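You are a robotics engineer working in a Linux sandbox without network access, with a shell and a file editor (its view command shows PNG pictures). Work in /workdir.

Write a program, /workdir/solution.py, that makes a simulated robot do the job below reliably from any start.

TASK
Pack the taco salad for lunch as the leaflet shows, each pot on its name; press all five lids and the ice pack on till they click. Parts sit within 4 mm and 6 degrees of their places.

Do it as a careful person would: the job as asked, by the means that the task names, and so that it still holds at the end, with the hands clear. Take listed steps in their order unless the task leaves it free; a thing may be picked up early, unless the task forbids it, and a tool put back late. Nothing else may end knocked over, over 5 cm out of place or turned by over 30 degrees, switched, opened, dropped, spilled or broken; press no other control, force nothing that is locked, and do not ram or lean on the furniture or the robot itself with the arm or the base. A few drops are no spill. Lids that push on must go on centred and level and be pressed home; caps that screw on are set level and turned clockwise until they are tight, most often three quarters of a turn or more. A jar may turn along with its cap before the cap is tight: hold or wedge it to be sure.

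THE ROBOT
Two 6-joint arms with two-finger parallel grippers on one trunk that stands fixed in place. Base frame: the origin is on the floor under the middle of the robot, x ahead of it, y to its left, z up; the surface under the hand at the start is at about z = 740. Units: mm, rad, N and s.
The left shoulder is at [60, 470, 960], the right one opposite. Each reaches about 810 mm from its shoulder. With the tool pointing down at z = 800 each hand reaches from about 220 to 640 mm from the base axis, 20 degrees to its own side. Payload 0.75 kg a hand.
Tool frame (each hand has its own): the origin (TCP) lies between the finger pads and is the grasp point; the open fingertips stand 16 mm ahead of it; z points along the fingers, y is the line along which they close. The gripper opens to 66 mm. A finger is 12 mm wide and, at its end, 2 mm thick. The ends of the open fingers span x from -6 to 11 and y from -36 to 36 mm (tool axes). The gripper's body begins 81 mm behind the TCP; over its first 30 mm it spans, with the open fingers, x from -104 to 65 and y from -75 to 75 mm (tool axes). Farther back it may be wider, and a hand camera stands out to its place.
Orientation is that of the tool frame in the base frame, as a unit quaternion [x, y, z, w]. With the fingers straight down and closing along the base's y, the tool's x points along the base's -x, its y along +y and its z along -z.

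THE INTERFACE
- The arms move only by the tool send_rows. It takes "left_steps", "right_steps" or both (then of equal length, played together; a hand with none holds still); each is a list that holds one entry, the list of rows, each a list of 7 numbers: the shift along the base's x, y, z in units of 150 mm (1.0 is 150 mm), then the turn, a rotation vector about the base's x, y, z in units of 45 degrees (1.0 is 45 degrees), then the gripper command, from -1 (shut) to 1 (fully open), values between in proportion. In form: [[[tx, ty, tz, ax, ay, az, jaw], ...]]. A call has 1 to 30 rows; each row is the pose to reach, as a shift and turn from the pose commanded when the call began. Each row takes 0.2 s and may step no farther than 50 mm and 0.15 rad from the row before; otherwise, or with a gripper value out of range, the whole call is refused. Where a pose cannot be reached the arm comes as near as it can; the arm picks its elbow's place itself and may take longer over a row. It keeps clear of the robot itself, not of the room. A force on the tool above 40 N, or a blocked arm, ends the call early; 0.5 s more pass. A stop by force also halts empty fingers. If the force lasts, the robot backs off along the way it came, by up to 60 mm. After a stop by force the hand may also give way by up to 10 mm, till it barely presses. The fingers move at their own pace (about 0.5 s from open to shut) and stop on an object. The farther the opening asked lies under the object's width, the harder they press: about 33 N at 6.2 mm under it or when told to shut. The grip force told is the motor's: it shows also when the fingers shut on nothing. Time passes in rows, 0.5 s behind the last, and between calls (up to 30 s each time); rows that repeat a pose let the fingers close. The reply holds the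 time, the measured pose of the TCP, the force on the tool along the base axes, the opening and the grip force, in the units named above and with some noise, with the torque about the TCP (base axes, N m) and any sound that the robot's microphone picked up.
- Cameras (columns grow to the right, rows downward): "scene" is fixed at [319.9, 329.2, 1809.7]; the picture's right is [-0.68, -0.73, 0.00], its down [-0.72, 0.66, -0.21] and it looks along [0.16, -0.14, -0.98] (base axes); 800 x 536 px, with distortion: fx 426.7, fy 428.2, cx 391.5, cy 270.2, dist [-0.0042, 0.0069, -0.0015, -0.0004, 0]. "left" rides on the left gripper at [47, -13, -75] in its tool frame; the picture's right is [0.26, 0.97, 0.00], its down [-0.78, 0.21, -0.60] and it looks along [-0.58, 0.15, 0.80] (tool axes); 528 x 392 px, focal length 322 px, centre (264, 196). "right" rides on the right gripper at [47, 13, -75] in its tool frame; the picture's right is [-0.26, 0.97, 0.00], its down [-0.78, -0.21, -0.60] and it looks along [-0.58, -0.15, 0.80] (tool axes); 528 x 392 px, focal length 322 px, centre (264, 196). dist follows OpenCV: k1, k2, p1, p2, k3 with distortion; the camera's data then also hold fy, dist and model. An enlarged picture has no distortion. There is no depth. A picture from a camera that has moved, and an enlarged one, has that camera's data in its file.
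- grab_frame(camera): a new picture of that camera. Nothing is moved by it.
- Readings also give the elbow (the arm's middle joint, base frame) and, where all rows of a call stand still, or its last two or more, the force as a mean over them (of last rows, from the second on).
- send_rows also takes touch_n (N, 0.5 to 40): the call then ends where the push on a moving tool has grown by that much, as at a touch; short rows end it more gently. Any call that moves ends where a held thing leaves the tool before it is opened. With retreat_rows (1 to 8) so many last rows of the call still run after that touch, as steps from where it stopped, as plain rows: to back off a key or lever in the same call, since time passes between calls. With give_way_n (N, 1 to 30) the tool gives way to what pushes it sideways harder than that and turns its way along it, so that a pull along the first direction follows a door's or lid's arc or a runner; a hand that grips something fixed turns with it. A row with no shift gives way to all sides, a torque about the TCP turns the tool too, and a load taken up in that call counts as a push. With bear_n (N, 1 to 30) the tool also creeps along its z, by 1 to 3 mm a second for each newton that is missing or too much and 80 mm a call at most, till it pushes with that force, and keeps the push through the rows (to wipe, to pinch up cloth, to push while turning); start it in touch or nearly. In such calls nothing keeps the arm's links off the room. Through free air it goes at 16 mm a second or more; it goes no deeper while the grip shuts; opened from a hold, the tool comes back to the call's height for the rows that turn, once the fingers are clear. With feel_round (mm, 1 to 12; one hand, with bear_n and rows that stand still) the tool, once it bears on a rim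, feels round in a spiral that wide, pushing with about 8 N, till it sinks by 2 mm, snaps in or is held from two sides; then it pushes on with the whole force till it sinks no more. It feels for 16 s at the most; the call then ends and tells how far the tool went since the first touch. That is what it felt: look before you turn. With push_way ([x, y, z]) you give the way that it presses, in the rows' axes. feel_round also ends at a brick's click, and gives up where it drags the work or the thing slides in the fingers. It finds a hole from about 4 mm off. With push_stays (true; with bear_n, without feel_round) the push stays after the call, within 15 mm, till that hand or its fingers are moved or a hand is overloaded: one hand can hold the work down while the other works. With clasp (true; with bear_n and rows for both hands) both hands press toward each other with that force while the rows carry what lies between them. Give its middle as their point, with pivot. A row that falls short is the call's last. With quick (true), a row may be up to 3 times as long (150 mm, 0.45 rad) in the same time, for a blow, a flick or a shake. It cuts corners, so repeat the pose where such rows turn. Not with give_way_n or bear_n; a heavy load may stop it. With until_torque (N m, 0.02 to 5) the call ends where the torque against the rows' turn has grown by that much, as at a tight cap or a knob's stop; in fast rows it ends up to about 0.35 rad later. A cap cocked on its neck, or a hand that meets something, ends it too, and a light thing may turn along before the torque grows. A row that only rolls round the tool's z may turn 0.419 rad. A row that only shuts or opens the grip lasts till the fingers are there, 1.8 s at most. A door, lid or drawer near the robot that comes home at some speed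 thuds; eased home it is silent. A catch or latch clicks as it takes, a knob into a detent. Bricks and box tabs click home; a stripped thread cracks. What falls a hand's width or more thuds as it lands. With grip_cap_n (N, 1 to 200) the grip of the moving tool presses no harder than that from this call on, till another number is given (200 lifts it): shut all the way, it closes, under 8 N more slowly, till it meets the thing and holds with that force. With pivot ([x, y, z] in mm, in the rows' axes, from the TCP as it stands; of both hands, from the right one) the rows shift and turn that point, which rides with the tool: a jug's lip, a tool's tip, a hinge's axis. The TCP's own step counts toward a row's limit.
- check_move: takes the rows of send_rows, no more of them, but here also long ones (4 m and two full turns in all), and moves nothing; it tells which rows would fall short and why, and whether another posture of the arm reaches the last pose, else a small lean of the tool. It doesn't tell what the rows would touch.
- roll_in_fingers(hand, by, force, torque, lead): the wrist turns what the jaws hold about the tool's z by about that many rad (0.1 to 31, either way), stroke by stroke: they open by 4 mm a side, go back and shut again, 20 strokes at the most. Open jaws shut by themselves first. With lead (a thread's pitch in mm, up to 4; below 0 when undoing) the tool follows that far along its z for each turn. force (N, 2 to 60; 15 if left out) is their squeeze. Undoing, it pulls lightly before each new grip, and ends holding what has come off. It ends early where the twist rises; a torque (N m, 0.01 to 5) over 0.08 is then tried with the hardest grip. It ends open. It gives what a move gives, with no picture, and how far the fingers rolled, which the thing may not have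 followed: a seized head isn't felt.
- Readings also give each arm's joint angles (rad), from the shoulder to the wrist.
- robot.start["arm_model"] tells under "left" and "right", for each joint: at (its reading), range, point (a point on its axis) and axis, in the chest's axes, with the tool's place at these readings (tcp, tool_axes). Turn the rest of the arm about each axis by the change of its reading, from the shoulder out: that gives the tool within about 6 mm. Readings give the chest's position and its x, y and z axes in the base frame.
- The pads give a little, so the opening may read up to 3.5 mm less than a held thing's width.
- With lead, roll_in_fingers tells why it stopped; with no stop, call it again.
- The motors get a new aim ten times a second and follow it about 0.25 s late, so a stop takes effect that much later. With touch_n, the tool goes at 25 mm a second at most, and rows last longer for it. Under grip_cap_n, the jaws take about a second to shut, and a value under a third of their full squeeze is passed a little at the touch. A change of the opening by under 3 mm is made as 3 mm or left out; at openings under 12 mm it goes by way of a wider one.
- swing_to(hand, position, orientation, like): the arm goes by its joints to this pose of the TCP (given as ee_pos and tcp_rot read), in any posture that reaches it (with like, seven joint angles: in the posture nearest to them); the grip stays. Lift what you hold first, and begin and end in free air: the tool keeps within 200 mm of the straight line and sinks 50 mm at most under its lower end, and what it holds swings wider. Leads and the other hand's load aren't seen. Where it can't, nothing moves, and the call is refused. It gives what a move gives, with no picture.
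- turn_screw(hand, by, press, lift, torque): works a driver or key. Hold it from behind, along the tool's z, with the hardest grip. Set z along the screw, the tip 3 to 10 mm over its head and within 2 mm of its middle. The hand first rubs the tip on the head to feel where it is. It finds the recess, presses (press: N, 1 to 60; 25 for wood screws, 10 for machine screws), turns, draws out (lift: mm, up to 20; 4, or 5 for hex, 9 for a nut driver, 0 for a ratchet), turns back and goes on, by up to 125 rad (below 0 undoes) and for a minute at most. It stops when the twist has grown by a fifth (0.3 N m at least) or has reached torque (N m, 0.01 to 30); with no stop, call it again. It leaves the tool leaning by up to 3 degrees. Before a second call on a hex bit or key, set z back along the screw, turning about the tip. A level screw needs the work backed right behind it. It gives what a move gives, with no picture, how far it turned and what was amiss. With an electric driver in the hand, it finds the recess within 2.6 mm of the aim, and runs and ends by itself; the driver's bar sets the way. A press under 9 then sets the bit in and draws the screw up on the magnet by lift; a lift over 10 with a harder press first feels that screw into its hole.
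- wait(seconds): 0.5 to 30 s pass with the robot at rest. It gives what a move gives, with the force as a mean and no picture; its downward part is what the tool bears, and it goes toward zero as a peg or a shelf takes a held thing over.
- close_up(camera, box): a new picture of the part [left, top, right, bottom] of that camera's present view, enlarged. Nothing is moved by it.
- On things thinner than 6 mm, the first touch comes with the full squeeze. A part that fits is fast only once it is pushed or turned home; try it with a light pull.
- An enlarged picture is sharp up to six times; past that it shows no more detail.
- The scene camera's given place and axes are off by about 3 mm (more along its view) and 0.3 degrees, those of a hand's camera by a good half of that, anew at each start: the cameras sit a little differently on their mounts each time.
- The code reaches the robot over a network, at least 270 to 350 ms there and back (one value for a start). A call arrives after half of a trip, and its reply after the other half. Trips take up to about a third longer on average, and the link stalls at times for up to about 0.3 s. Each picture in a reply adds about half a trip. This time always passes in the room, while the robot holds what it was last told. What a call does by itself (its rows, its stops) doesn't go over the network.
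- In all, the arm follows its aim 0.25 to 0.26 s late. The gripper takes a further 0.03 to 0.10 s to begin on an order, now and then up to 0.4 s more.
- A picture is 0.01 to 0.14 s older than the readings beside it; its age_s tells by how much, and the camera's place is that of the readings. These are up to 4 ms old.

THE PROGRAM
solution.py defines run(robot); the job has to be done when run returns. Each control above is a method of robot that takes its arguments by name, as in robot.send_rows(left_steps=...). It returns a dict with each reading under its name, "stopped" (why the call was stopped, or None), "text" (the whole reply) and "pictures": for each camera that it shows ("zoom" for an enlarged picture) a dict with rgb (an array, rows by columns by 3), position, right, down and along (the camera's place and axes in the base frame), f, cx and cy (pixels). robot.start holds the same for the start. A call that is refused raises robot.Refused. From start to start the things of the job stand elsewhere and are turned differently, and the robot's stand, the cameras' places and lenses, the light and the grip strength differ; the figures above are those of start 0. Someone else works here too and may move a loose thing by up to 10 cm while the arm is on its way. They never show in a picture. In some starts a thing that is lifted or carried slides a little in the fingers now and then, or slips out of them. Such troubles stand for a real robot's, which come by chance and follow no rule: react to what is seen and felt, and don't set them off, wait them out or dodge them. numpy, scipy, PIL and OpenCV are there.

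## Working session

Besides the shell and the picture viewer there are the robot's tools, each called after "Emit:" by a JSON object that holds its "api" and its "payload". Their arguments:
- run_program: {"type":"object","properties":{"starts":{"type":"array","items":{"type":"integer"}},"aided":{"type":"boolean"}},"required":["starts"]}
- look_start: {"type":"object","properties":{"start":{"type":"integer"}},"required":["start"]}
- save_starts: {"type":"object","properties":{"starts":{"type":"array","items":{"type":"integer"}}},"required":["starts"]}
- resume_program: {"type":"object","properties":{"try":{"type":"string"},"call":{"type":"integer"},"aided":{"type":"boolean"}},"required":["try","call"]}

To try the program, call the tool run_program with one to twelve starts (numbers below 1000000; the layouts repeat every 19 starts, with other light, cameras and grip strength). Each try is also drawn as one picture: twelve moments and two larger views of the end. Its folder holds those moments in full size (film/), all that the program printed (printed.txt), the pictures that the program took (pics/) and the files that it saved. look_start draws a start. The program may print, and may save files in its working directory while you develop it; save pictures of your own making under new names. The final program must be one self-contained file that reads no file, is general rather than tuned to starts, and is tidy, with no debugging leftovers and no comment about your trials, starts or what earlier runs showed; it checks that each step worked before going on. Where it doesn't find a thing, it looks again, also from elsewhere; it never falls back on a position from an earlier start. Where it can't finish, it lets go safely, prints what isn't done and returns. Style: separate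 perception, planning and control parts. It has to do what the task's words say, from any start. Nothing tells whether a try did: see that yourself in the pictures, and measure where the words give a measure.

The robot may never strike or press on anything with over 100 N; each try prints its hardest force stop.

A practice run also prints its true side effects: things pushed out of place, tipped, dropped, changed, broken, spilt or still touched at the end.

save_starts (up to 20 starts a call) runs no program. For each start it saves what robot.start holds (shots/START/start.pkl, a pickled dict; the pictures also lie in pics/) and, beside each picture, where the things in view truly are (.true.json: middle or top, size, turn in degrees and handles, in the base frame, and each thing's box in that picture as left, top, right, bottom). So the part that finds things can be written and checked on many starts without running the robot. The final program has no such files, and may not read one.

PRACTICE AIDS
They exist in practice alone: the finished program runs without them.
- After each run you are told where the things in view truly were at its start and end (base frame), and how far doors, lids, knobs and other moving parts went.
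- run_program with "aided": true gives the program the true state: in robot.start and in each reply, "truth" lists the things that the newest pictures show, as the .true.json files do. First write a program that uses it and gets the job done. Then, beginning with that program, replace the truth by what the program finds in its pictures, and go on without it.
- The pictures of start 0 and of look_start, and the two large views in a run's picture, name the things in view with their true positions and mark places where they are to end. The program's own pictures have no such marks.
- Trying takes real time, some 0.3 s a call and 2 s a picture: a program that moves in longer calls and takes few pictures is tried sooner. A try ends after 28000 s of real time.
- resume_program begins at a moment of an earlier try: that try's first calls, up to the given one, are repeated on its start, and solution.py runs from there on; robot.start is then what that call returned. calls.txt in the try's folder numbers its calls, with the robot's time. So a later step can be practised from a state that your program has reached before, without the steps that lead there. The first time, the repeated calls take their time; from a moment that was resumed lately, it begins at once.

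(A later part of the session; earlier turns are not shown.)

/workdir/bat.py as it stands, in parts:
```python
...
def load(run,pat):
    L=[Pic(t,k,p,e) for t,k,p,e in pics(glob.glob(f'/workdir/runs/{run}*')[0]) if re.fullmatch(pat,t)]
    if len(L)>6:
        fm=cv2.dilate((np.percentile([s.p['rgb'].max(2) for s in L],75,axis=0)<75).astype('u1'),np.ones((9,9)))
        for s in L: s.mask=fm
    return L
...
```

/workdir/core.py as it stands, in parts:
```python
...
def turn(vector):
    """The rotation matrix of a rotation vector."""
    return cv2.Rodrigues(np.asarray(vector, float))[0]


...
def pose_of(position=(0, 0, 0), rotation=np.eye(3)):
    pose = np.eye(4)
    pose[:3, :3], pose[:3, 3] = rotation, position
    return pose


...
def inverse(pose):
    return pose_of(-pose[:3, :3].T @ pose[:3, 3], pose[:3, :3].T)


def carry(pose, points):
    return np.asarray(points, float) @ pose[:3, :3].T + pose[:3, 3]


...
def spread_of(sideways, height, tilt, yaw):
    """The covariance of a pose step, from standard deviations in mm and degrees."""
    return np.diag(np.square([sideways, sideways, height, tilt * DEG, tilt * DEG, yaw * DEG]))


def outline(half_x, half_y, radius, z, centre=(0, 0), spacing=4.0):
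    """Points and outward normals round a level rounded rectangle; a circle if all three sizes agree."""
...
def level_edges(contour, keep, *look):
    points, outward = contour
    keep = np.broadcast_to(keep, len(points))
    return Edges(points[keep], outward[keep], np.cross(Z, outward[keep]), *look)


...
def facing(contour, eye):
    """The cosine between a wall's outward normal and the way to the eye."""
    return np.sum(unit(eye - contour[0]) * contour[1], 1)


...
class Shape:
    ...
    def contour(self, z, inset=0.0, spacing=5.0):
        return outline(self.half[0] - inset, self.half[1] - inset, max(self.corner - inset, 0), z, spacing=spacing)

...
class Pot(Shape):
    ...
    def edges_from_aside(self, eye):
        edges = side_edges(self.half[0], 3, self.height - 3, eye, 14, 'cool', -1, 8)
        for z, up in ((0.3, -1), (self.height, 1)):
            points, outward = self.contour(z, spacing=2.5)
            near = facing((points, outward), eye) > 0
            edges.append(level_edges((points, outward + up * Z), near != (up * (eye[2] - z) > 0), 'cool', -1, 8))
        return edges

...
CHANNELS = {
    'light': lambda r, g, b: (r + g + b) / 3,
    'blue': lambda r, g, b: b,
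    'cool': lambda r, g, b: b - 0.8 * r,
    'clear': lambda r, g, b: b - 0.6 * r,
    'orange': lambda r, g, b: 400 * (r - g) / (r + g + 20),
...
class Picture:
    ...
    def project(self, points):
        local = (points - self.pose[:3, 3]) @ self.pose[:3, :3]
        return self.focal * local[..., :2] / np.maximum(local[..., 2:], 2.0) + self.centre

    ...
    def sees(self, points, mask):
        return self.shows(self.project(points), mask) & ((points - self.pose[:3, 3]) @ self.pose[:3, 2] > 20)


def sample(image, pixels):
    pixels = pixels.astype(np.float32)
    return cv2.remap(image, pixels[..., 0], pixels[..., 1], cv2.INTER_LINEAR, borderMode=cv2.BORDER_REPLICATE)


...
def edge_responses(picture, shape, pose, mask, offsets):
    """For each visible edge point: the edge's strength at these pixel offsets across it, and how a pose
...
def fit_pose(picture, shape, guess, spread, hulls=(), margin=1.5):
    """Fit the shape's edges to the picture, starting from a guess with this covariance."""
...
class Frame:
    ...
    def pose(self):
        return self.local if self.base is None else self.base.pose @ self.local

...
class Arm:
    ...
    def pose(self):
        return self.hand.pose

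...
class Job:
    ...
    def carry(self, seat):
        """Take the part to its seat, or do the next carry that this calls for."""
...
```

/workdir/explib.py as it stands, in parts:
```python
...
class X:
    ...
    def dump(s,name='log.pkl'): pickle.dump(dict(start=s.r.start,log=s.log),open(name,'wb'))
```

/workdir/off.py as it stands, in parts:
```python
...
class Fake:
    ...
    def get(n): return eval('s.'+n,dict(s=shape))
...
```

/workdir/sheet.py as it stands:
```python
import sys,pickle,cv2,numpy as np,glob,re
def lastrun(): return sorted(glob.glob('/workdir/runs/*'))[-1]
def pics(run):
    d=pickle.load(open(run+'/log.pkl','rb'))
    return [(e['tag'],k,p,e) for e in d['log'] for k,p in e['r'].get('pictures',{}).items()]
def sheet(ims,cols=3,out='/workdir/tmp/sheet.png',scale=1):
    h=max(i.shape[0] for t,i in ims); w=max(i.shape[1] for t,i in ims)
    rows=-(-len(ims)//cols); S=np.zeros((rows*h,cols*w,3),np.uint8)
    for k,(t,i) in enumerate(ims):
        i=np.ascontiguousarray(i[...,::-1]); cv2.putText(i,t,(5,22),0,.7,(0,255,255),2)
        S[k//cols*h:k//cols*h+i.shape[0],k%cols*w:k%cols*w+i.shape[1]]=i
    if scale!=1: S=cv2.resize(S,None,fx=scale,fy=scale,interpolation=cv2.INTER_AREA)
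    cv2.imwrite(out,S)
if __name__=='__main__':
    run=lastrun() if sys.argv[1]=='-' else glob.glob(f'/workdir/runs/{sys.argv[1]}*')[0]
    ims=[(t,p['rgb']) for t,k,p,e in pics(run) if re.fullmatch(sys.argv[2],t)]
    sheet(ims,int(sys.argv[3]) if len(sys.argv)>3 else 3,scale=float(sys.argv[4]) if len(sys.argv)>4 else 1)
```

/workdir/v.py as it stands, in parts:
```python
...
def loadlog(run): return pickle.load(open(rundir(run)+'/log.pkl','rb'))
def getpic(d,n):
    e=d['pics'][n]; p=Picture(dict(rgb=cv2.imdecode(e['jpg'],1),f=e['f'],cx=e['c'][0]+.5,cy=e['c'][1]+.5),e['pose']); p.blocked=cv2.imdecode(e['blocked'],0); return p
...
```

View /workdir/tmp/sheet.png

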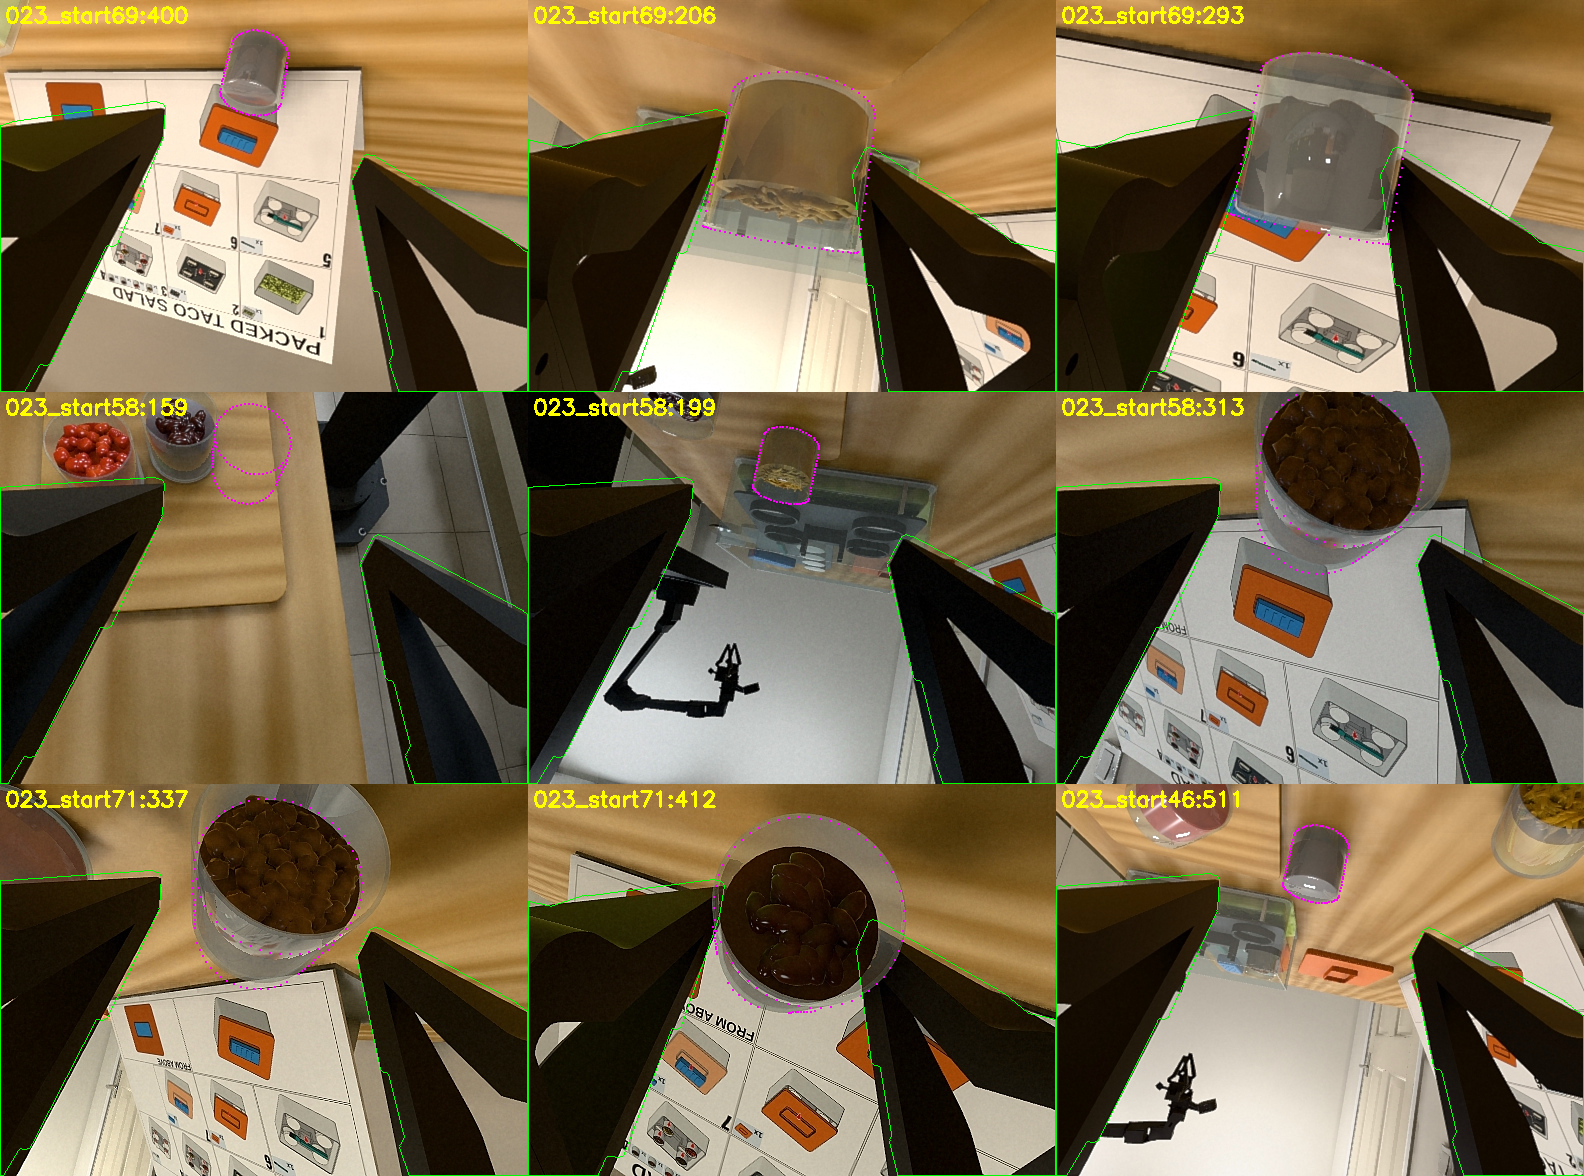

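```bash
cd /workdir && cat off.py | head -60; cat > tmp/top_data.py <<'E'
"toppled-pot data: list of (run, tag, picture, name, stance, middle, heading guess)"
from v import *
def data():
    out=[]
    for s in (46,53,58,69,71,73):
        run=f'023_start{s}'; d=loadlog(run)
        for tag,poses,truth in d.get('toppled',[]):
            out.append((run,tag,getpic(d,tag),poses,truth))
    return out
if __name__=='__main__':
    D=data(); print(len(D)); print(D[0][4] if not isinstance(D[0][4],dict) else {k:v for k,v in list(D[0][4].items())[:3]})
E
./r tmp/top_data.py | cut -c1-1500
```

```text
"offline use of core.py on logged pictures"
import pickle,glob,re,json,time,sys
from core import *
from sheet import sheet
np.set_printoptions(suppress=True,linewidth=200,precision=2,sign=' ')
class Fake:
    def __init__(s,start): s.start=start
def rundir(run): return (glob.glob(f'/workdir/runs/{run}') or glob.glob(f'/workdir/runs/{run[:3]}_start{run[4:]}') or glob.glob(f'/workdir/runs/{run}*'))[0]
def loadrun(run):
    d=pickle.load(open(rundir(run)+'/log.pkl','rb')); rb=Fake(d['start'])
    return d,{h:Arm(rb,h) for h in('left','right')}
def shots(d,pat):
    return [(e['tag'],k,p,e['state']) for e in d['log'] for k,p in e['r'].get('pictures',{}).items() if re.fullmatch(pat,e['tag'])]
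def handpic(arm,shot,state):
    arm.take(state); pic=Picture(shot,arm.pose@arm.mount)
    pic.blocked=pic.mask_of([carry(arm.pose,h) for h in finger_hulls(arm.opening)],1.0); return pic
def truths(layout): return json.load(open(f'/workdir/shots/{layout}/pics/000_scene.true.json'))['things']
def tpose(t): return flat_pose([*t['centre'][:2],t['foot_top_z'][0]],t['yaw']*DEG)
def truth(layout,name): return [tpose(t) for t in truths(layout) if t['name']==name]
def draw(pic,items,k=1.5,mask=True):
    im=cv2.resize(pic.rgb,None,fx=k,fy=k,interpolation=cv2.INTER_CUBIC)
    if mask:
        cs,_=cv2.findContours(cv2.resize(pic.blocked,None,fx=k,fy=k,interpolation=cv2.INTER_NEAREST),cv2.RETR_LIST,cv2.CHAIN_APPROX_NONE); cv2.drawContours(im,cs,-1,(0,255,0),1)
    for shape,pose in items:
        for e in shape.edges(carry(inverse(pose),pic.pose[:3,3])):
            for u in pic.project(carry(pose,e.points)):
                u=((u+.5)*k-.5).round().astype(int)
                if 0<=u[0]<im.shape[1]-1 and 0<=u[1]<im.shape[0]-1: im[u[1]:u[1]+2,u[0]:u[0]+2]=(255,0,255)
    return im
def fmt(step): return np.r_[step[:3],step[3:]/DEG]
from scipy.optimize import least_squares
def tune(shape,names,views,rounds=3,common=None):
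    """views: [pic,pose,spread,hulls]; names: attr or attr[i]. common: spread of a step shared by all views"""
    def get(n): return eval('s.'+n,dict(s=shape))
    def put(n,v):
        if '[' in n: a,i=n[:-1].split('['); t=list(getattr(shape,a)); t[int(i)]=v; setattr(shape,a,tuple(t))
        else: setattr(shape,n,v)
    for rd in range(rounds):
        H=np.eye(len(names))*.3; g=np.zeros(len(names)); rs=[]
        for pic,T,S,hulls in views:
            f=fit_pose(pic,shape,T,S,hulls)
            if f.support<.5 or f.sought<25: continue
            mask=pic.mask_of(hulls,1.5); offs=np.arange(-3,3.1,.25); resp,sl=edge_responses(pic,shape,f.pose,mask,offs)
            k=resp.argmax(1); r=offs[k]; w=(resp.max(1)>.7)/(1+(r/1.)**2)**2; rs.append(abs(r[w>0]))
            eye=carry(inverse(f.pose),pic.pose[:3,3]); pts=lambda:np.vstack([e.points for e in shape.edges(eye)])
            P0=pts(); W=carry(f.pose,P0); seen=pic.shows(pic.project(W),mask)&((W-pic.pose[:3,3])@pic.pose[:3,2]>20); J=[]
            for n in names:
                v=get(n); put(n,v+1e-5); P1=pts(); put(n,v)
                J.append((((P1-P0)/1e-5@f.pose[:3,:3].T)[seen]*sl[:,:3]).sum(1) if P1.shape==P0.shape else 0*r)
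            J=np.array(J).T; K=np.linalg.inv(S); A=sl.T@(sl*w[:,None])+K; B=J.T@(sl*w[:,None]); gp=sl.T@(w*r)+K@step_between(f.pose,T)
            H+=J.T@(J*w[:,None])-B@np.linalg.solve(A,B.T); g+=J.T@(w*r)-B@np.linalg.solve(A,gp)
        dx=np.linalg.solve(H,g)
        for n,e in zip(names,dx): put(n,get(n)+e)
        print({n:round(float(get(n)),2) for n in names},len(rs),'mean px',np.concatenate(rs).mean().round(3))
    print('sd',np.sqrt(np.diag(np.linalg.inv(H))))
33
[{'name': 'salad tub', 'centre': [411.0, 56.0, 785.0], 'size': [200.0, 160.0, 90.0], 'yaw': -175.0, 'tilt': 0, 'foot_top_z': [740.0, 830.0]}, {'name': 'pot holder', 'centre': [412.0, 54.0, 793.0], 'size': [191.0, 151.0, 38.0], 'yaw': -175.0, 'tilt': 0, 'foot_top_z': [774.0, 812.0]}, {'name': 'mince pot', 'centre': [576.0, 190.0, 763.0], 'size': [46.0, 46.0, 42.0], 'yaw': -36.0, 'tilt': 90, 'foot_top_z': [731.0, 796.0]}, {'name': 'bean pot', 'centre': [560.0, 313.0, 763.0], 'size': [46.0, 46.0, 42.0], 'yaw': -167.0, 'tilt': 90, 'foot_top_z': [737.0, 789.0]}, {'name': 'tomato pot', 'centre': [436.0, 321.0, 770.0], 'size': [46.0, 46.0, 42.0], 'yaw': -44.0, 'tilt': 90, 'foot_top_z': [739.0, 801.0]}, {'name': 'cheese pot', 'centre': [632.0, 369.0, 763.0], 'size': [46.0, 46.0, 42.0], 'yaw': -160.0, 'tilt': 90, 'foot_top_z': [731.0, 796.0]}, {'name': 'travel fork', 'centre': [368.0, -116.0, 752.0], 'size': [136.0, 22.0, 11.0], 'yaw': 94.0, 'tilt': 0, 'foot_top_z': [747.0, 758.0]}, {'name': 'pot lid', 'centre': [446.0, -110.0, 753.0], 'size': [54.0, 54.0, 12.0], 'yaw': -88.0, 'tilt': 0, 'foot_top_z': [747.0, 759.0]}, {'name': 'pot lid', 'centre': [449.0, -182.0, 753.0], 'size': [54.0, 54.0, 12.0], 'yaw': -88.0, 'tilt': 0, 'foot_top_z': [747.0, 759.0]}, {'name': 'pot lid', 'centre': [452.0, -254.0, 753.0], 'size':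 [54.0, 54.0, 12.0], 'yaw': -88.0, 'tilt': 0, 'foot_top_z': [747.0, 759.0]}, {'name': 'pot lid', 'centre': [455.0, -326.0, 753.0], 'size': [54.0, 54.0, 12.0], 'yaw': -88.0, '
```

```bash
cd /workdir && cat > tmp/t20.py <<'E'
from tmp.top_data import *
NM={'mince pot':'mince pot','bean pot':'beans pot','tomato pot':'tomato pot','cheese pot':'cheese pot'}
ims=[]
for run,tag,p,poses,truth in data():
    if run[-2:] not in sys.argv[1:]: continue
    for t in truth:
        if t['name'] in NM and t['tilt']>45:
            c=np.array(t['centre']); u=p.project(c[None])[0]
            if not p.sees(c[None],p.blocked)[0]: continue
            im=cv2.getRectSubPix(p.rgb,(130,130),tuple(map(float,u))); ims.append((f"{tag} {t['name'][:4]} {t['tilt']}",cv2.resize(im,None,fx=1.2,fy=1.2,interpolation=cv2.INTER_CUBIC)))
print(len(ims)); sheet(ims,11)
E
./r tmp/t20.py 46 53 58 69 71 73
```

```text
115
```

View /workdir/tmp/sheet.png

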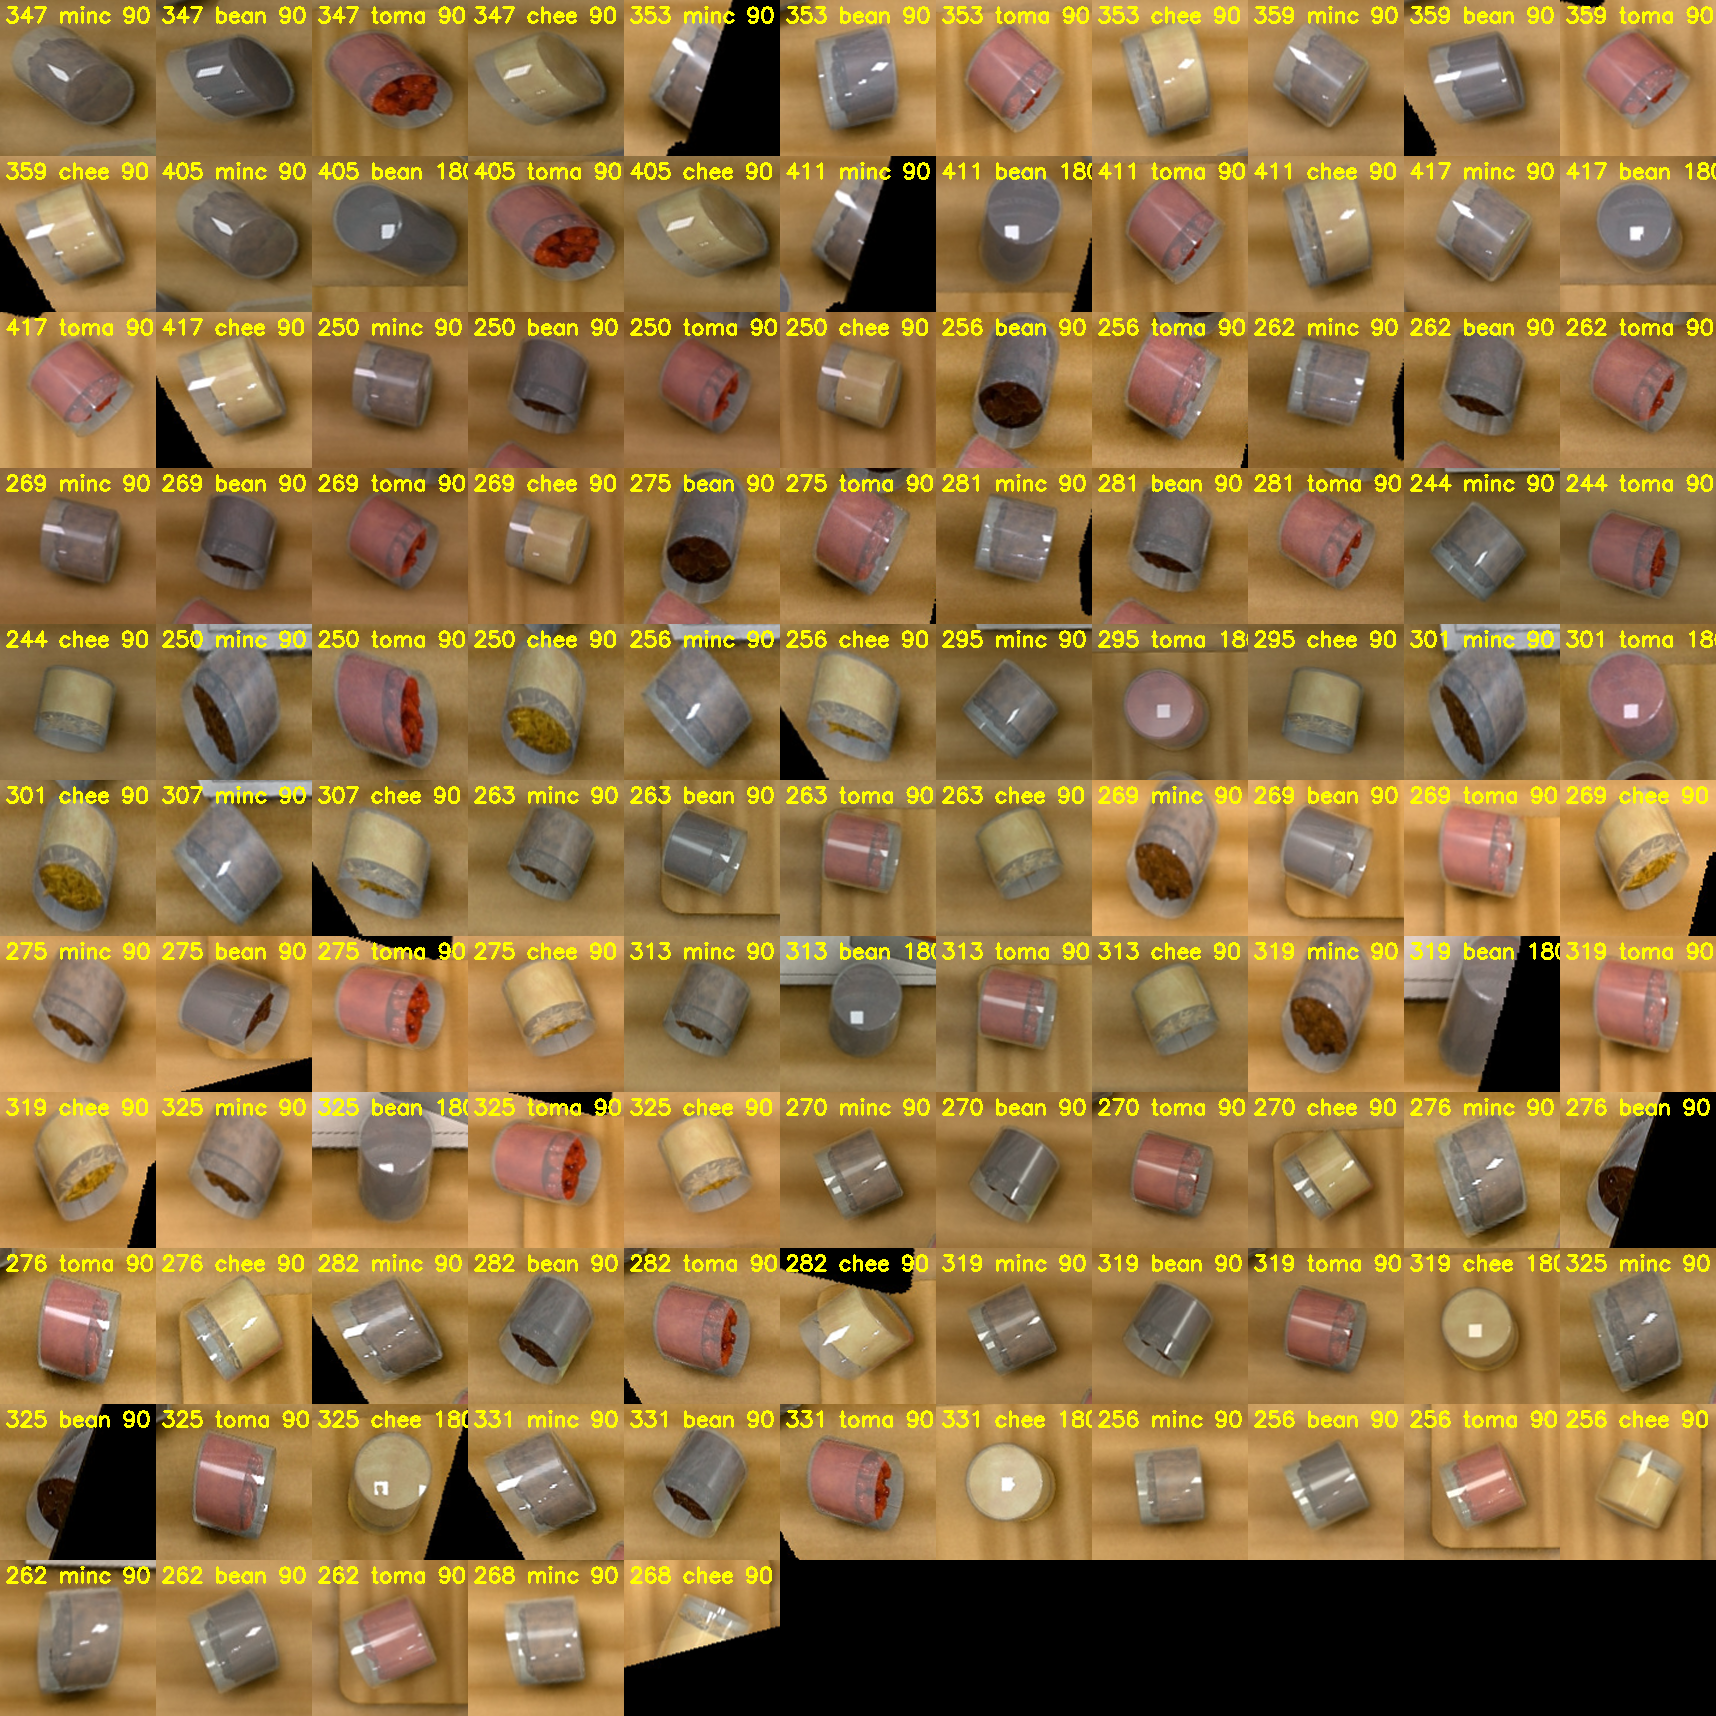

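```bash
cd /workdir && cat > tmp/t21.py <<'E'
"true poses of toppled pots + colour profile along the axis"
from tmp.top_data import *
NM={'mince pot':'mince pot','bean pot':'beans pot','tomato pot':'tomato pot','cheese pot':'cheese pot'}
class Sil(Pot):
    def edges(s,eye): return s.edges_from_aside(eye)
S=Sil(None); out=[]; prof={}
def rel(view):
    red, green, blue = cv2.split(np.log(cv2.GaussianBlur(view.rgb, (0, 0), 1) + np.float32(12)))
    colours = np.dstack([(red + green + blue) / 3, red - green, green - blue])
    wood = (view.blocked == 0) & np.all((colours > [4.1, 0.05, 0.15]) & (colours < [5.5, 0.45, 0.75]), -1)
    return (colours-np.median(colours[wood][::20], 0)).astype(np.float32)
for run,tag,p,poses,truth in data():
    C=rel(p); tp={}
    for t in truth:
        if t['name'] in NM:
            name=NM[t['name']]; c=np.array(t['centre']); g=poses[name]; g=pose_of(c,g[:3,:3])@pose_of(-Z*20.8)
            if t['tilt']<45 or not p.sees(c[None],p.blocked)[0]: continue
            sp=spread_of(6,3,5,5); f=fit_pose(p,S,g,sp); tp[name]=(f.pose,f.found,f.sought,t['tilt'],c)
            if f.support>.8 and f.sought>60:
                eye=carry(inverse(f.pose),p.pose[:3,3]); a=np.arctan2(eye[1],eye[0])+np.linspace(-.9,.9,15)
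                pts=np.array([[[23*np.cos(x),23*np.sin(x),z] for x in a] for z in range(2,42,3)])
                if t['tilt']<135: prof.setdefault(name,[]).append(np.median(sample(C,p.project(carry(f.pose,pts))),1))
                else: print(name,'bottom',np.median(sample(C,p.project(carry(f.pose,outline(12,12,12,0)[0][None]))),1))
    out.append((run,tag,tp)); print(run[-2:],tag,' '.join(f'{k[:4]}:{v[1]}/{v[2]}' for k,v in tp.items()))
pickle.dump(out,open('tmp/top_true.pkl','wb'))
for k,v in prof.items(): print(k,len(v)); print(np.median(v,0).T); print(np.std(v,0).T.mean(1))
E
./r tmp/t21.py
```

```text
46 347 minc:84/84 bean:84/84 toma:78/84 chee:84/84
46 353 minc:40/46 bean:84/84 toma:83/84 chee:84/84
46 359 minc:84/84 bean:84/84 toma:72/84 chee:84/84
beans pot bottom [[-0.05 -0.22 -0.44]]
46 405 minc:84/84 bean:81/84 toma:77/84 chee:84/84
beans pot bottom [[-0.07 -0.2  -0.49]]
46 411 minc:39/45 bean:84/84 toma:82/84 chee:84/84
46 417 minc:84/84 bean:67/84 toma:70/84 chee:84/84
53 250 minc:81/84 bean:84/84 toma:83/84 chee:82/84
53 256 bean:79/84 toma:69/84
53 262 minc:82/82 bean:84/84 toma:84/84
53 269 minc:82/84 bean:84/84 toma:83/84 chee:84/84
53 275 bean:79/84 toma:69/84
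53 281 minc:82/82 bean:84/84 toma:84/84
58 244 minc:84/84 toma:80/84 chee:84/84
58 250 minc:63/84 toma:84/84 chee:80/84
58 256 minc:79/84 chee:84/84
tomato pot bottom [[ 0.19  0.02 -0.4 ]]
58 295 minc:84/84 toma:84/84 chee:84/84
tomato pot bottom [[ 0.11  0.12 -0.47]]
58 301 minc:64/84 toma:71/84 chee:82/84
58 307 minc:79/84 chee:84/84
69 263 minc:84/84 bean:60/84 toma:68/84 chee:83/84
69 269 minc:84/84 bean:77/84 toma:72/84 chee:82/84
69 275 minc:84/84 bean:84/84 toma:82/84 chee:84/84
69 313 minc:84/84 bean:65/84 toma:77/84 chee:82/84
69 319 minc:84/84 bean:25/50 toma:74/84 chee:79/84
69 325 minc:84/84 bean:55/84 toma:82/84 chee:83/84
71 270 minc:83/84 bean:84/84 toma:84/84 chee:67/84
71 276 minc:84/84 bean:40/42 toma:84/84 chee:66/84
71 282 minc:83/84 bean:84/84 toma:84/84 chee:71/72
cheese pot bottom [[ 0.28 -0.13 -0.16]]
71 319 minc:83/84 bean:84/84 toma:80/84 chee:76/84
cheese pot bottom [[ 0.29 -0.14 -0.26]]
71 325 minc:83/84 bean:37/42 toma:84/84 chee:73/84
cheese pot bottom [[ 0.4  -0.17 -0.34]]
71 331 minc:84/84 bean:84/84 toma:84/84 chee:70/84
73 256 minc:84/84 bean:82/84 toma:71/84 chee:73/84
73 262 minc:84/84 bean:84/84 toma:76/84
73 268 minc:84/84 chee:37/47
mince pot 27
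[[ 0.02  0.    0.01 -0.    0.01  0.01 -0.   -0.    0.01  0.   -0.06  0.02  0.1   0.09]
 [-0.14 -0.13 -0.13 -0.13 -0.13 -0.13 -0.13 -0.14 -0.14 -0.15 -0.19 -0.18 -0.18 -0.14]
 [-0.36 -0.39 -0.4  -0.41 -0.39 -0.4  -0.4  -0.41 -0.4  -0.42 -0.44 -0.4  -0.39 -0.34]]
[ 0.06  0.02  0.05]
beans pot 17
[[ 0.01 -0.13 -0.11 -0.1  -0.1  -0.1  -0.11 -0.09 -0.09 -0.1  -0.13 -0.11 -0.08 -0.13]
 [-0.17 -0.17 -0.17 -0.18 -0.19 -0.19 -0.19 -0.19 -0.19 -0.2  -0.23 -0.22 -0.22 -0.17]
 [-0.39 -0.48 -0.48 -0.48 -0.48 -0.49 -0.49 -0.49 -0.5  -0.5  -0.49 -0.49 -0.49 -0.46]]
[ 0.06  0.02  0.05]
tomato pot 28
[[ 0.03 -0.02 -0.    0.01  0.01 -0.    0.01  0.02  0.03  0.   -0.05  0.01 -0.    0.  ]
 [-0.05  0.17  0.18  0.18  0.17  0.17  0.16  0.16  0.16  0.12  0.02  0.06  0.04 -0.03]
 [-0.36 -0.42 -0.42 -0.41 -0.41 -0.43 -0.43 -0.44 -0.44 -0.45 -0.47 -0.46 -0.45 -0.43]]
[ 0.04  0.04  0.04]
cheese pot 22
[[ 0.08  0.22  0.2   0.22  0.22  0.2   0.22  0.23  0.24  0.21  0.05  0.07  0.12  0.09]
 [-0.13 -0.12 -0.1  -0.11 -0.11 -0.1  -0.1  -0.1  -0.11 -0.13 -0.15 -0.16 -0.15 -0.11]
 [-0.21 -0.17 -0.15 -0.15 -0.16 -0.16 -0.16 -0.16 -0.17 -0.2  -0.31 -0.33 -0.32 -0.27]]
[ 0.05  0.02  0.04]
```

```bash
cd /workdir && cat > tmp/t22.py <<'E'
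"direction cue"
from tmp.top_data import *
import core
T={(r,t):tp for r,t,tp in pickle.load(open('tmp/top_true.pkl','rb'))}
flip=pose_of(Z*41.6,turn(X*np.pi))
core.CHANNELS['grey']=lambda r,g,b:b-r
core.CHANNELS['red']=lambda r,g,b:r
class L(Pot):
    def __init__(s,z,look): s.z,s.look=z,look
    def edges(s,eye):
        c=s.contour(s.z,1.0,2.5); return [level_edges((c[0],np.tile(Z,(len(c[0]),1))),facing(c,eye)>.25,*s.look)]
D=data(); res={}
for run,tag,p,poses,truth in D:
    for name,(pose,f,n,tilt,c) in T[run,tag].items():
        if tilt>135 or n<70 or f/n<.75: continue
        for ch,sg in (('cool',1),('grey',1),('red',-1),('light',-1),('teal',1)):
            row=[]
            for z in np.arange(8,37,1.):
                r,sl=edge_responses(p,L(z,(ch,sg,1)),pose,p.blocked,np.arange(-1,1.1,.5)); row.append(np.median(r.max(1)) if len(r) else np.nan)
            res.setdefault((name,ch),[]).append(row)
np.set_printoptions(precision=0)
print(' '*18,np.arange(8,37,1.))
for k,v in sorted(res.items()): print(k[0][:5],k[1].ljust(6),'med  ',np.nanmedian(v,0)); 
for k,v in sorted(res.items()):
    v=np.array(v); a=np.nanmax(v[:,19:24],1); b=np.nanmax(v[:,3:8],1); print(k,'right>wrong',(a>b).mean().round(2),'min right',np.sort(a)[:4],'max wrong',np.sort(b)[-4:])
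E
./r tmp/t22.py
```

```text
                   [  8.   9.  10.  11.  12.  13.  14.  15.  16.  17.  18.  19.  20.  21.  22.  23.  24.  25.  26.  27.  28.  29.  30.  31.  32.  33.  34.  35.  36.]
beans cool   med   [ 0.  0.  0.  0.  0.  0.  0.  0.  0.  0.  0.  0.  0.  0.  0.  0.  0.  0.  0.  0.  0.  0.  0.  0.  0.  0.  0.  0.  0.]
beans grey   med   [ 0.  0.  0.  0.  0.  0.  0.  0.  0.  0.  0.  0.  0.  0.  0.  0.  0.  0.  0.  0.  0.  0.  0.  0.  0.  0.  0.  0.  0.]
beans light  med   [ 0.  0.  0.  0.  0.  0.  0.  0.  0.  0.  0.  0.  0.  0.  0.  0.  0.  0.  0.  0.  0.  0.  0.  0.  0.  0.  0.  0.  0.]
beans red    med   [ 0.  0.  0.  0.  0.  0.  0.  0.  0.  0.  0.  0.  0.  0.  0.  0.  0.  0.  0.  0.  0.  0.  0.  0.  0.  0.  0.  0.  0.]
beans teal   med   [ 0.  0.  0.  0.  0.  0.  0.  0.  0.  0.  0.  0.  0.  0.  0.  0.  0.  0.  0.  0.  0.  0.  0.  0.  0.  0.  0.  0.  0.]
chees cool   med   [ 0.  0.  0.  0.  0.  0.  0.  0.  0.  0.  0.  0.  0.  0.  0.  0.  0.  0.  0.  0.  0.  0.  0.  0.  0.  0.  0.  0.  0.]
chees grey   med   [ 0.  0.  0.  0.  0.  0.  0.  0.  0.  0.  0.  0.  0.  0.  0.  0.  0.  0.  0.  0.  0.  0.  0.  0.  0.  0.  0.  0.  0.]
chees light  med   [ 0.  0.  0.  0.  0.  0.  0.  0.  0.  0.  0.  0.  0.  0.  0.  0.  0.  0.  0.  0.  0.  0.  0.  0.  0.  0.  0.  0.  0.]
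chees red    med   [ 0.  0.  0.  0.  0.  0.  0.  0.  0.  0.  0.  0.  0.  0.  0.  0.  0.  0.  0.  0.  0.  0.  0.  0.  0.  0.  0.  0.  0.]
chees teal   med   [ 0.  0.  0.  0.  0.  0.  0.  0.  0.  0.  0.  0.  0.  0.  0.  0.  0.  0.  0.  0.  0.  0.  0.  0.  0.  0.  0.  0.  0.]
mince cool   med   [ 0.  0.  0.  0.  0.  0.  0.  0.  0.  0.  0.  0.  0.  0.  0.  0.  0.  0.  0.  0.  0.  0.  0.  0.  0.  0.  0.  0.  0.]
mince grey   med   [ 0.  0.  0.  0.  0.  0.  0.  0.  0.  0.  0.  0.  0.  0.  0.  0.  0.  0.  0.  0.  0.  0.  0.  0.  0.  0.  0.  0.  0.]
mince light  med   [ 0.  0.  0.  0.  0.  0.  0.  0.  0.  0.  0.  0.  0.  0.  0.  0.  0.  0.  0.  0.  0.  0.  0.  0.  0.  0.  0.  0.  0.]
mince red    med   [ 0.  0.  0.  0.  0.  0.  0.  0.  0.  0.  0.  0.  0.  0.  0.  0.  0.  0.  0.  0.  0.  0.  0.  0.  0.  0.  0.  0.  0.]
mince teal   med   [ 0.  0.  0.  0.  0.  0.  0.  0.  0.  0.  0.  0.  0.  0.  0.  0.  0.  0.  0.  0.  0.  0.  0.  0.  0.  0.  0.  0.  0.]
tomat cool   med   [ 0.  0.  0.  0.  0.  0.  0.  0.  0.  0.  0.  0.  0.  0.  0.  0.  0.  0.  0.  0.  0.  0.  0.  0.  0.  0.  0.  0.  0.]
tomat grey   med   [ 0.  0.  0.  0.  0.  0.  0.  0.  0.  0.  0.  0.  0.  0.  0.  0.  0.  0.  0.  0.  0.  0.  0.  0.  0.  0.  0.  0.  0.]
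tomat light  med   [ 0.  0.  0.  0.  0.  0.  0.  0.  0.  0.  0.  0.  0.  0.  0.  0.  0.  0.  0.  0.  0.  0.  0.  0.  0.  0.  0.  0.  0.]
tomat red    med   [ 0.  0.  0.  0.  0.  0.  0.  0.  0.  0.  0.  0.  0.  0.  0.  0.  0.  0.  0.  0.  0.  0.  0.  0.  0.  0.  0.  0.  0.]
tomat teal   med   [ 0.  0.  0.  0.  0.  0.  0.  0.  0.  0.  0.  0.  0.  0.  0.  0.  0.  0.  0.  0.  0.  0.  0.  0.  0.  0.  0.  0.  0.]
('beans pot', 'cool') right>wrong 0.0 min right [ 0.  0.  0.  0.] max wrong [ 0.  0.  0.  0.]
('beans pot', 'grey') right>wrong 0.0 min right [ 0.  0.  0.  0.] max wrong [ 0.  0.  0.  0.]
('beans pot', 'light') right>wrong 0.0 min right [ 0.  0.  0.  0.] max wrong [ 0.  0.  0.  0.]
('beans pot', 'red') right>wrong 0.0 min right [ 0.  0.  0.  0.] max wrong [ 0.  0.  0.  0.]
('beans pot', 'teal') right>wrong 0.0 min right [ 0.  0.  0.  0.] max wrong [ 0.  0.  0.  0.]
('cheese pot', 'cool') right>wrong 0.0 min right [ 0.  0.  0.  0.] max wrong [ 0.  0.  0.  0.]
('cheese pot', 'grey') right>wrong 0.0 min right [ 0.  0.  0.  0.] max wrong [ 0.  0.  0.  0.]
('cheese pot', 'light') right>wrong 0.0 min right [ 0.  0.  0.  0.] max wrong [ 0.  0.  0.  0.]
('cheese pot', 'red') right>wrong 0.0 min right [ 0.  0.  0.  0.] max wrong [ 0.  0.  0.  0.]
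('cheese pot', 'teal') right>wrong 0.0 min right [ 0.  0.  0.  0.] max wrong [ 0.  0.  0.  0.]
('mince pot', 'cool') right>wrong 0.0 min right [ 0.  0.  0.  0.] max wrong [ 0.  0.  0.  0.]
('mince pot', 'grey') right>wrong 0.0 min right [ 0.  0.  0.  0.] max wrong [ 0.  0.  0.  0.]
('mince pot', 'light') right>wrong 0.0 min right [ 0.  0.  0.  0.] max wrong [ 0.  0.  0.  0.]
('mince pot', 'red') right>wrong 0.0 min right [ 0.  0.  0.  0.] max wrong [ 0.  0.  0.  0.]
('mince pot', 'teal') right>wrong 0.0 min right [ 0.  0.  0.  0.] max wrong [ 0.  0.  0.  0.]
('tomato pot', 'cool') right>wrong 0.0 min right [ 0.  0.  0.  0.] max wrong [ 0.  0.  0.  0.]
('tomato pot', 'grey') right>wrong 0.0 min right [ 0.  0.  0.  0.] max wrong [ 0.  0.  0.  0.]
('tomato pot', 'light') right>wrong 0.0 min right [ 0.  0.  0.  0.] max wrong [ 0.  0.  0.  0.]
('tomato pot', 'red') right>wrong 0.0 min right [ 0.  0.  0.  0.] max wrong [ 0.  0.  0.  0.]
('tomato pot', 'teal') right>wrong 0.0 min right [ 0.  0.  0.  0.] max wrong [ 0.  0.  0.  0.]
```

```bash
cd /workdir && sed -i 's/np.tile(Z,(len(c\[0\]),1))/c[1]+100*Z/' tmp/t22.py && ./r tmp/t22.py | grep -v teal | sed 's/\.//g'
```

```text
                   [  8   9  10  11  12  13  14  15  16  17  18  19  20  21  22  23  24  25  26  27  28  29  30  31  32  33  34  35  36]
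beans cool   med   [ 2  1  1  2  2  2  2  2  2  1  1  1  1  1  1  1  1  1  1  2  2  2  2  2  2  2  1  1  1]
beans grey   med   [ 2  1  2  2  1  2  2  2  2  2  1  1  1  1  1  1  1  1  1  2  3  3  3  2  2  1  1  0  0]
beans light  med   [ 1  1  1  1  0  0  1  0  0  0  0  0  0  0  0  0  1  0  0  1  4  4  4  2 -0 -1 -1 -1 -1]
beans red    med   [ 1  2  2  1  1  1  2  1  1  1  1  1  1  1  1  1  1  1  1  2  5  6  6  4  1  0 -0 -0 -1]
chees cool   med   [  0   1   0   0   0   0   0   0   0   0   0   0   0   0   1   1   1   1   2   7  10  12  12  11   7   3   0   0   0]
chees grey   med   [ 0  0  0  0  0  0  0 -0 -0  0  0  0  0  0  0  0  1  1  2  8 13 18 18 16  9  3  0 -0  0]
chees light  med   [-1 -1 -0 -0 -0 -0 -0  0  0  0  0 -0  0 -0 -0 -1 -1 -1 -0  0  8 23 23 21  4  0  0 -0 -0]
chees red    med   [-1 -1 -0 -0 -0  0  0  0  0  0 -0 -0 -0 -1 -0 -0 -1 -0 -0  1 15 29 30 27  8  1  0 -0 -0]
mince cool   med   [ 1  0  0  0  0  0  0  0  0  0  1  1  1  1  1  1  1  0  1  2  4  4  4  4  3  1  0  1  2]
mince grey   med   [ 1  1  1  0  0  0  1  1  0  0  1  2  2  2  2  1  1  0  1  2  5  6  6  5  2 -0  0  1  1]
mince light  med   [ 2  1  1  1  1  1  1  1  1  0  1  2  2  2  2  1  1  1  0  1  4  9 10  6 -1 -0  0  1  1]
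mince red    med   [ 2  1  1  1  1  1  1  1  1  0  1  2  2  3  3  2  1  1  1  1  7 13 13  9 -1 -1 -1  0  0]
tomat cool   med   [ 0  0  1  1  1  1  1  1  2  1  1  1  1  1  1  1  2  2  2  4  8  9  9  8  5  1  1  2  3]
tomat grey   med   [  0   0   0   0   1   1   1   2   2   2   1   1   1   1   1   1   2   2   2   4  10  11  12  10   5   0   0   2   3]
tomat light  med   [-0 -1 -0 -0 -0  0  1  1  1  0  0 -0 -0  0  0  0  0  1  0  0  4  8  8  7 -1 -2 -1 -0 -0]
tomat red    med   [-1 -1 -1 -0 -0  0  1  1  1  1  0  0  0  1  1  1  1  1  1  2  9 15 15 13  1 -2 -2 -0  1]
('beans pot', 'cool') right>wrong 071 min right [-2  2  2  2] max wrong [ 3  3  3  3]
('beans pot', 'grey') right>wrong 088 min right [-2  1  2  3] max wrong [ 3  3  3  4]
('beans pot', 'light') right>wrong 088 min right [ 1  1  2  2] max wrong [ 2  2  2  3]
('beans pot', 'red') right>wrong 088 min right [ 1  1  3  4] max wrong [ 2  2  3  3]
('cheese pot', 'cool') right>wrong 10 min right [ 8  8  9  9] max wrong [ 1  1  1  2]
('cheese pot', 'grey') right>wrong 10 min right [ 11  12  12  13] max wrong [ 1  1  1  1]
('cheese pot', 'light') right>wrong 10 min right [ 8  8  8  9] max wrong [ 3  3  4  4]
('cheese pot', 'red') right>wrong 10 min right [ 12  14  19  19] max wrong [ 3  3  4  4]
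('mince pot', 'cool') right>wrong 093 min right [-1 -1  3  4] max wrong [ 2  2  2  2]
('mince pot', 'grey') right>wrong 093 min right [-2 -2  4  4] max wrong [ 2  2  2  2]
('mince pot', 'light') right>wrong 09 min right [ 1  2  3  3] max wrong [ 3  3  3  4]
('mince pot', 'red') right>wrong 093 min right [ 1  2  3  4] max wrong [ 3  3  3  4]
('tomato pot', 'cool') right>wrong 10 min right [ 7  7  8  8] max wrong [ 2  2  3  3]
('tomato pot', 'grey') right>wrong 10 min right [  9  10  10  11] max wrong [ 3  3  3  3]
('tomato pot', 'light') right>wrong 10 min right [ 4  5  6  6] max wrong [ 2  2  2  2]
('tomato pot', 'red') right>wrong 10 min right [ 11  11  12  12] max wrong [ 2  2  2  3]
```

```bash
cd /workdir && for f in runs/0{19,20,21,23}*/; do t=$f/trace.txt; [ -f $t ] || t=$f/printed.txt; awk -v R=$(basename $f) '/ shut -> /{shut=$1} /see .*\(held\)/{held=$0} /TEXT.*left the tool/{print R, "shut", shut, "drop", $1, substr($0, index($0,"stopped"), 22), "| last held:", substr(held,1,28), substr(held, index(held,"->"))} /has slipped/{s=$2" "$3; print "     ", $0; want=1} want&&/find .* True/{print "     ", substr($0,1,90); want=0}' $t; done
```

```text
019_start19 shut #195 drop #196 stopped in row 5 (left | last held:    #174 see beans pot(held)  -> [581.7 233.1 777.3 y78 t0.2]
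      The tomato pot has slipped out of the fingers.
019_start31 shut #650 drop #651 stopped in row 8 (righ | last held:    #615 see tub lid(held) Tr -> [468.6 36.1 821.5 y21 t0.5]
      The ice pack has slipped out of the fingers.
019_start33 shut #175 drop #179 stopped in row 5 (left | last held:    #177 see tomato pot(held) -> [454.3 353.3 772.4 y2 t0.3]
      The tomato pot has slipped out of the fingers.
020_start40 shut #225 drop #229 stopped in row 6 (left | last held:    #227 see cheese pot(held) -> [410.8 225.8 771.5 y2 t0.1]
      The cheese pot has slipped out of the fingers.
         #243 find cheese pot True 97/99 [438.2 265.8 745.1 y0 t0.3]
020_start49 shut #156 drop #159 stopped in row 6 (left | last held:    #158 see beans pot(held)  -> [378.5 140.6 770.5 y-0 t1.9]
      The beans pot has slipped out of the fingers.
         #172 find beans pot True 67/95 [379.2 126.4 744.9 y-0 t0.1]
020_start56 shut #144 drop #147 stopped in row 4 (left | last held:    #146 see beans pot(held)  -> [449.3 418.0 770.6 y-3 t0.3]
      The beans pot has slipped out of the fingers.
         #159 find beans pot True 64/98 [444.8 421.9 745.0 y0 t0.1]
020_start56 shut #784 drop #785 stopped in row 6 (righ | last held:    #749 see tub lid(held) Tr -> [533.9 158.2 822.8 y104 t0.2]
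      The ice pack has slipped out of the fingers.
         #799 find ice pack True 84/84 [619.0 -253.4 744.8 y178 t0.4]
021_start57 shut #111 drop #114 stopped in row 4 (left | last held:    #113 see mince pot(held)  -> [423.3 345.0 773.8 y4 t0.5]
      The mince pot has slipped out of the fingers.
         #126 find mince pot True 71/92 [424.0 341.7 745.0 y-0 t0.3]
021_start57 shut #178 drop #182 stopped in row 4 (left | last held:    #180 see beans pot(held)  -> [388.8 439.9 770.6 y-14 t0.4]
      The beans pot has slipped out of the fingers.
         #193 find beans pot True 48/93 [391.7 438.2 745.0 y-0 t0.1]
021_start71 shut #184 drop #187 stopped in row 4 (left | last held:    #186 see tomato pot(held) -> [452.5 355.6 772.8 y0 t0.7]
      The tomato pot has slipped out of the fingers.
         #199 find tomato pot True 99/99 [451.4 364.4 744.9 y0 t0.5]
021_start73 shut #108 drop #109 stopped in row 5 (left | last held:    #87 see holder(held) True -> [327.3 36.3 772.3 y-88 t0.0]
      The mince pot has slipped out of the fingers.
         #123 find mince pot True 76/76 [264.4 197.3 744.8 y0 t0.4]
021_start74 shut #240 drop #244 stopped in row 7 (left | last held:    #242 see cheese pot(held) -> [425.4 252.8 771.3 y-3 t0.2]
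      The cheese pot has slipped out of the fingers.
023_start46 shut #81 drop #85 stopped in row 6 (left | last held:    #83 see holder(held) True -> [606.4 301.9 761.9 y-90 t0.2]
      The holder has slipped out of the fingers.
         #97 find holder True 292/296 [608.5 302.3 740.0 y-89 t0.0]
023_start71 shut #64 drop #65 stopped in row 6 (left | last held:  
      The holder has slipped out of the fingers.
         #79 find holder True 282/282 [599.6 293.8 740.0 y-90 t0.0]
023_start73 shut #298 drop #302 stopped in row 7 (left | last held:    #300 see tomato pot(held) -> [321.2 352.6 792.6 y-144 t90.2]
      The tomato pot has slipped out of the fingers.
```

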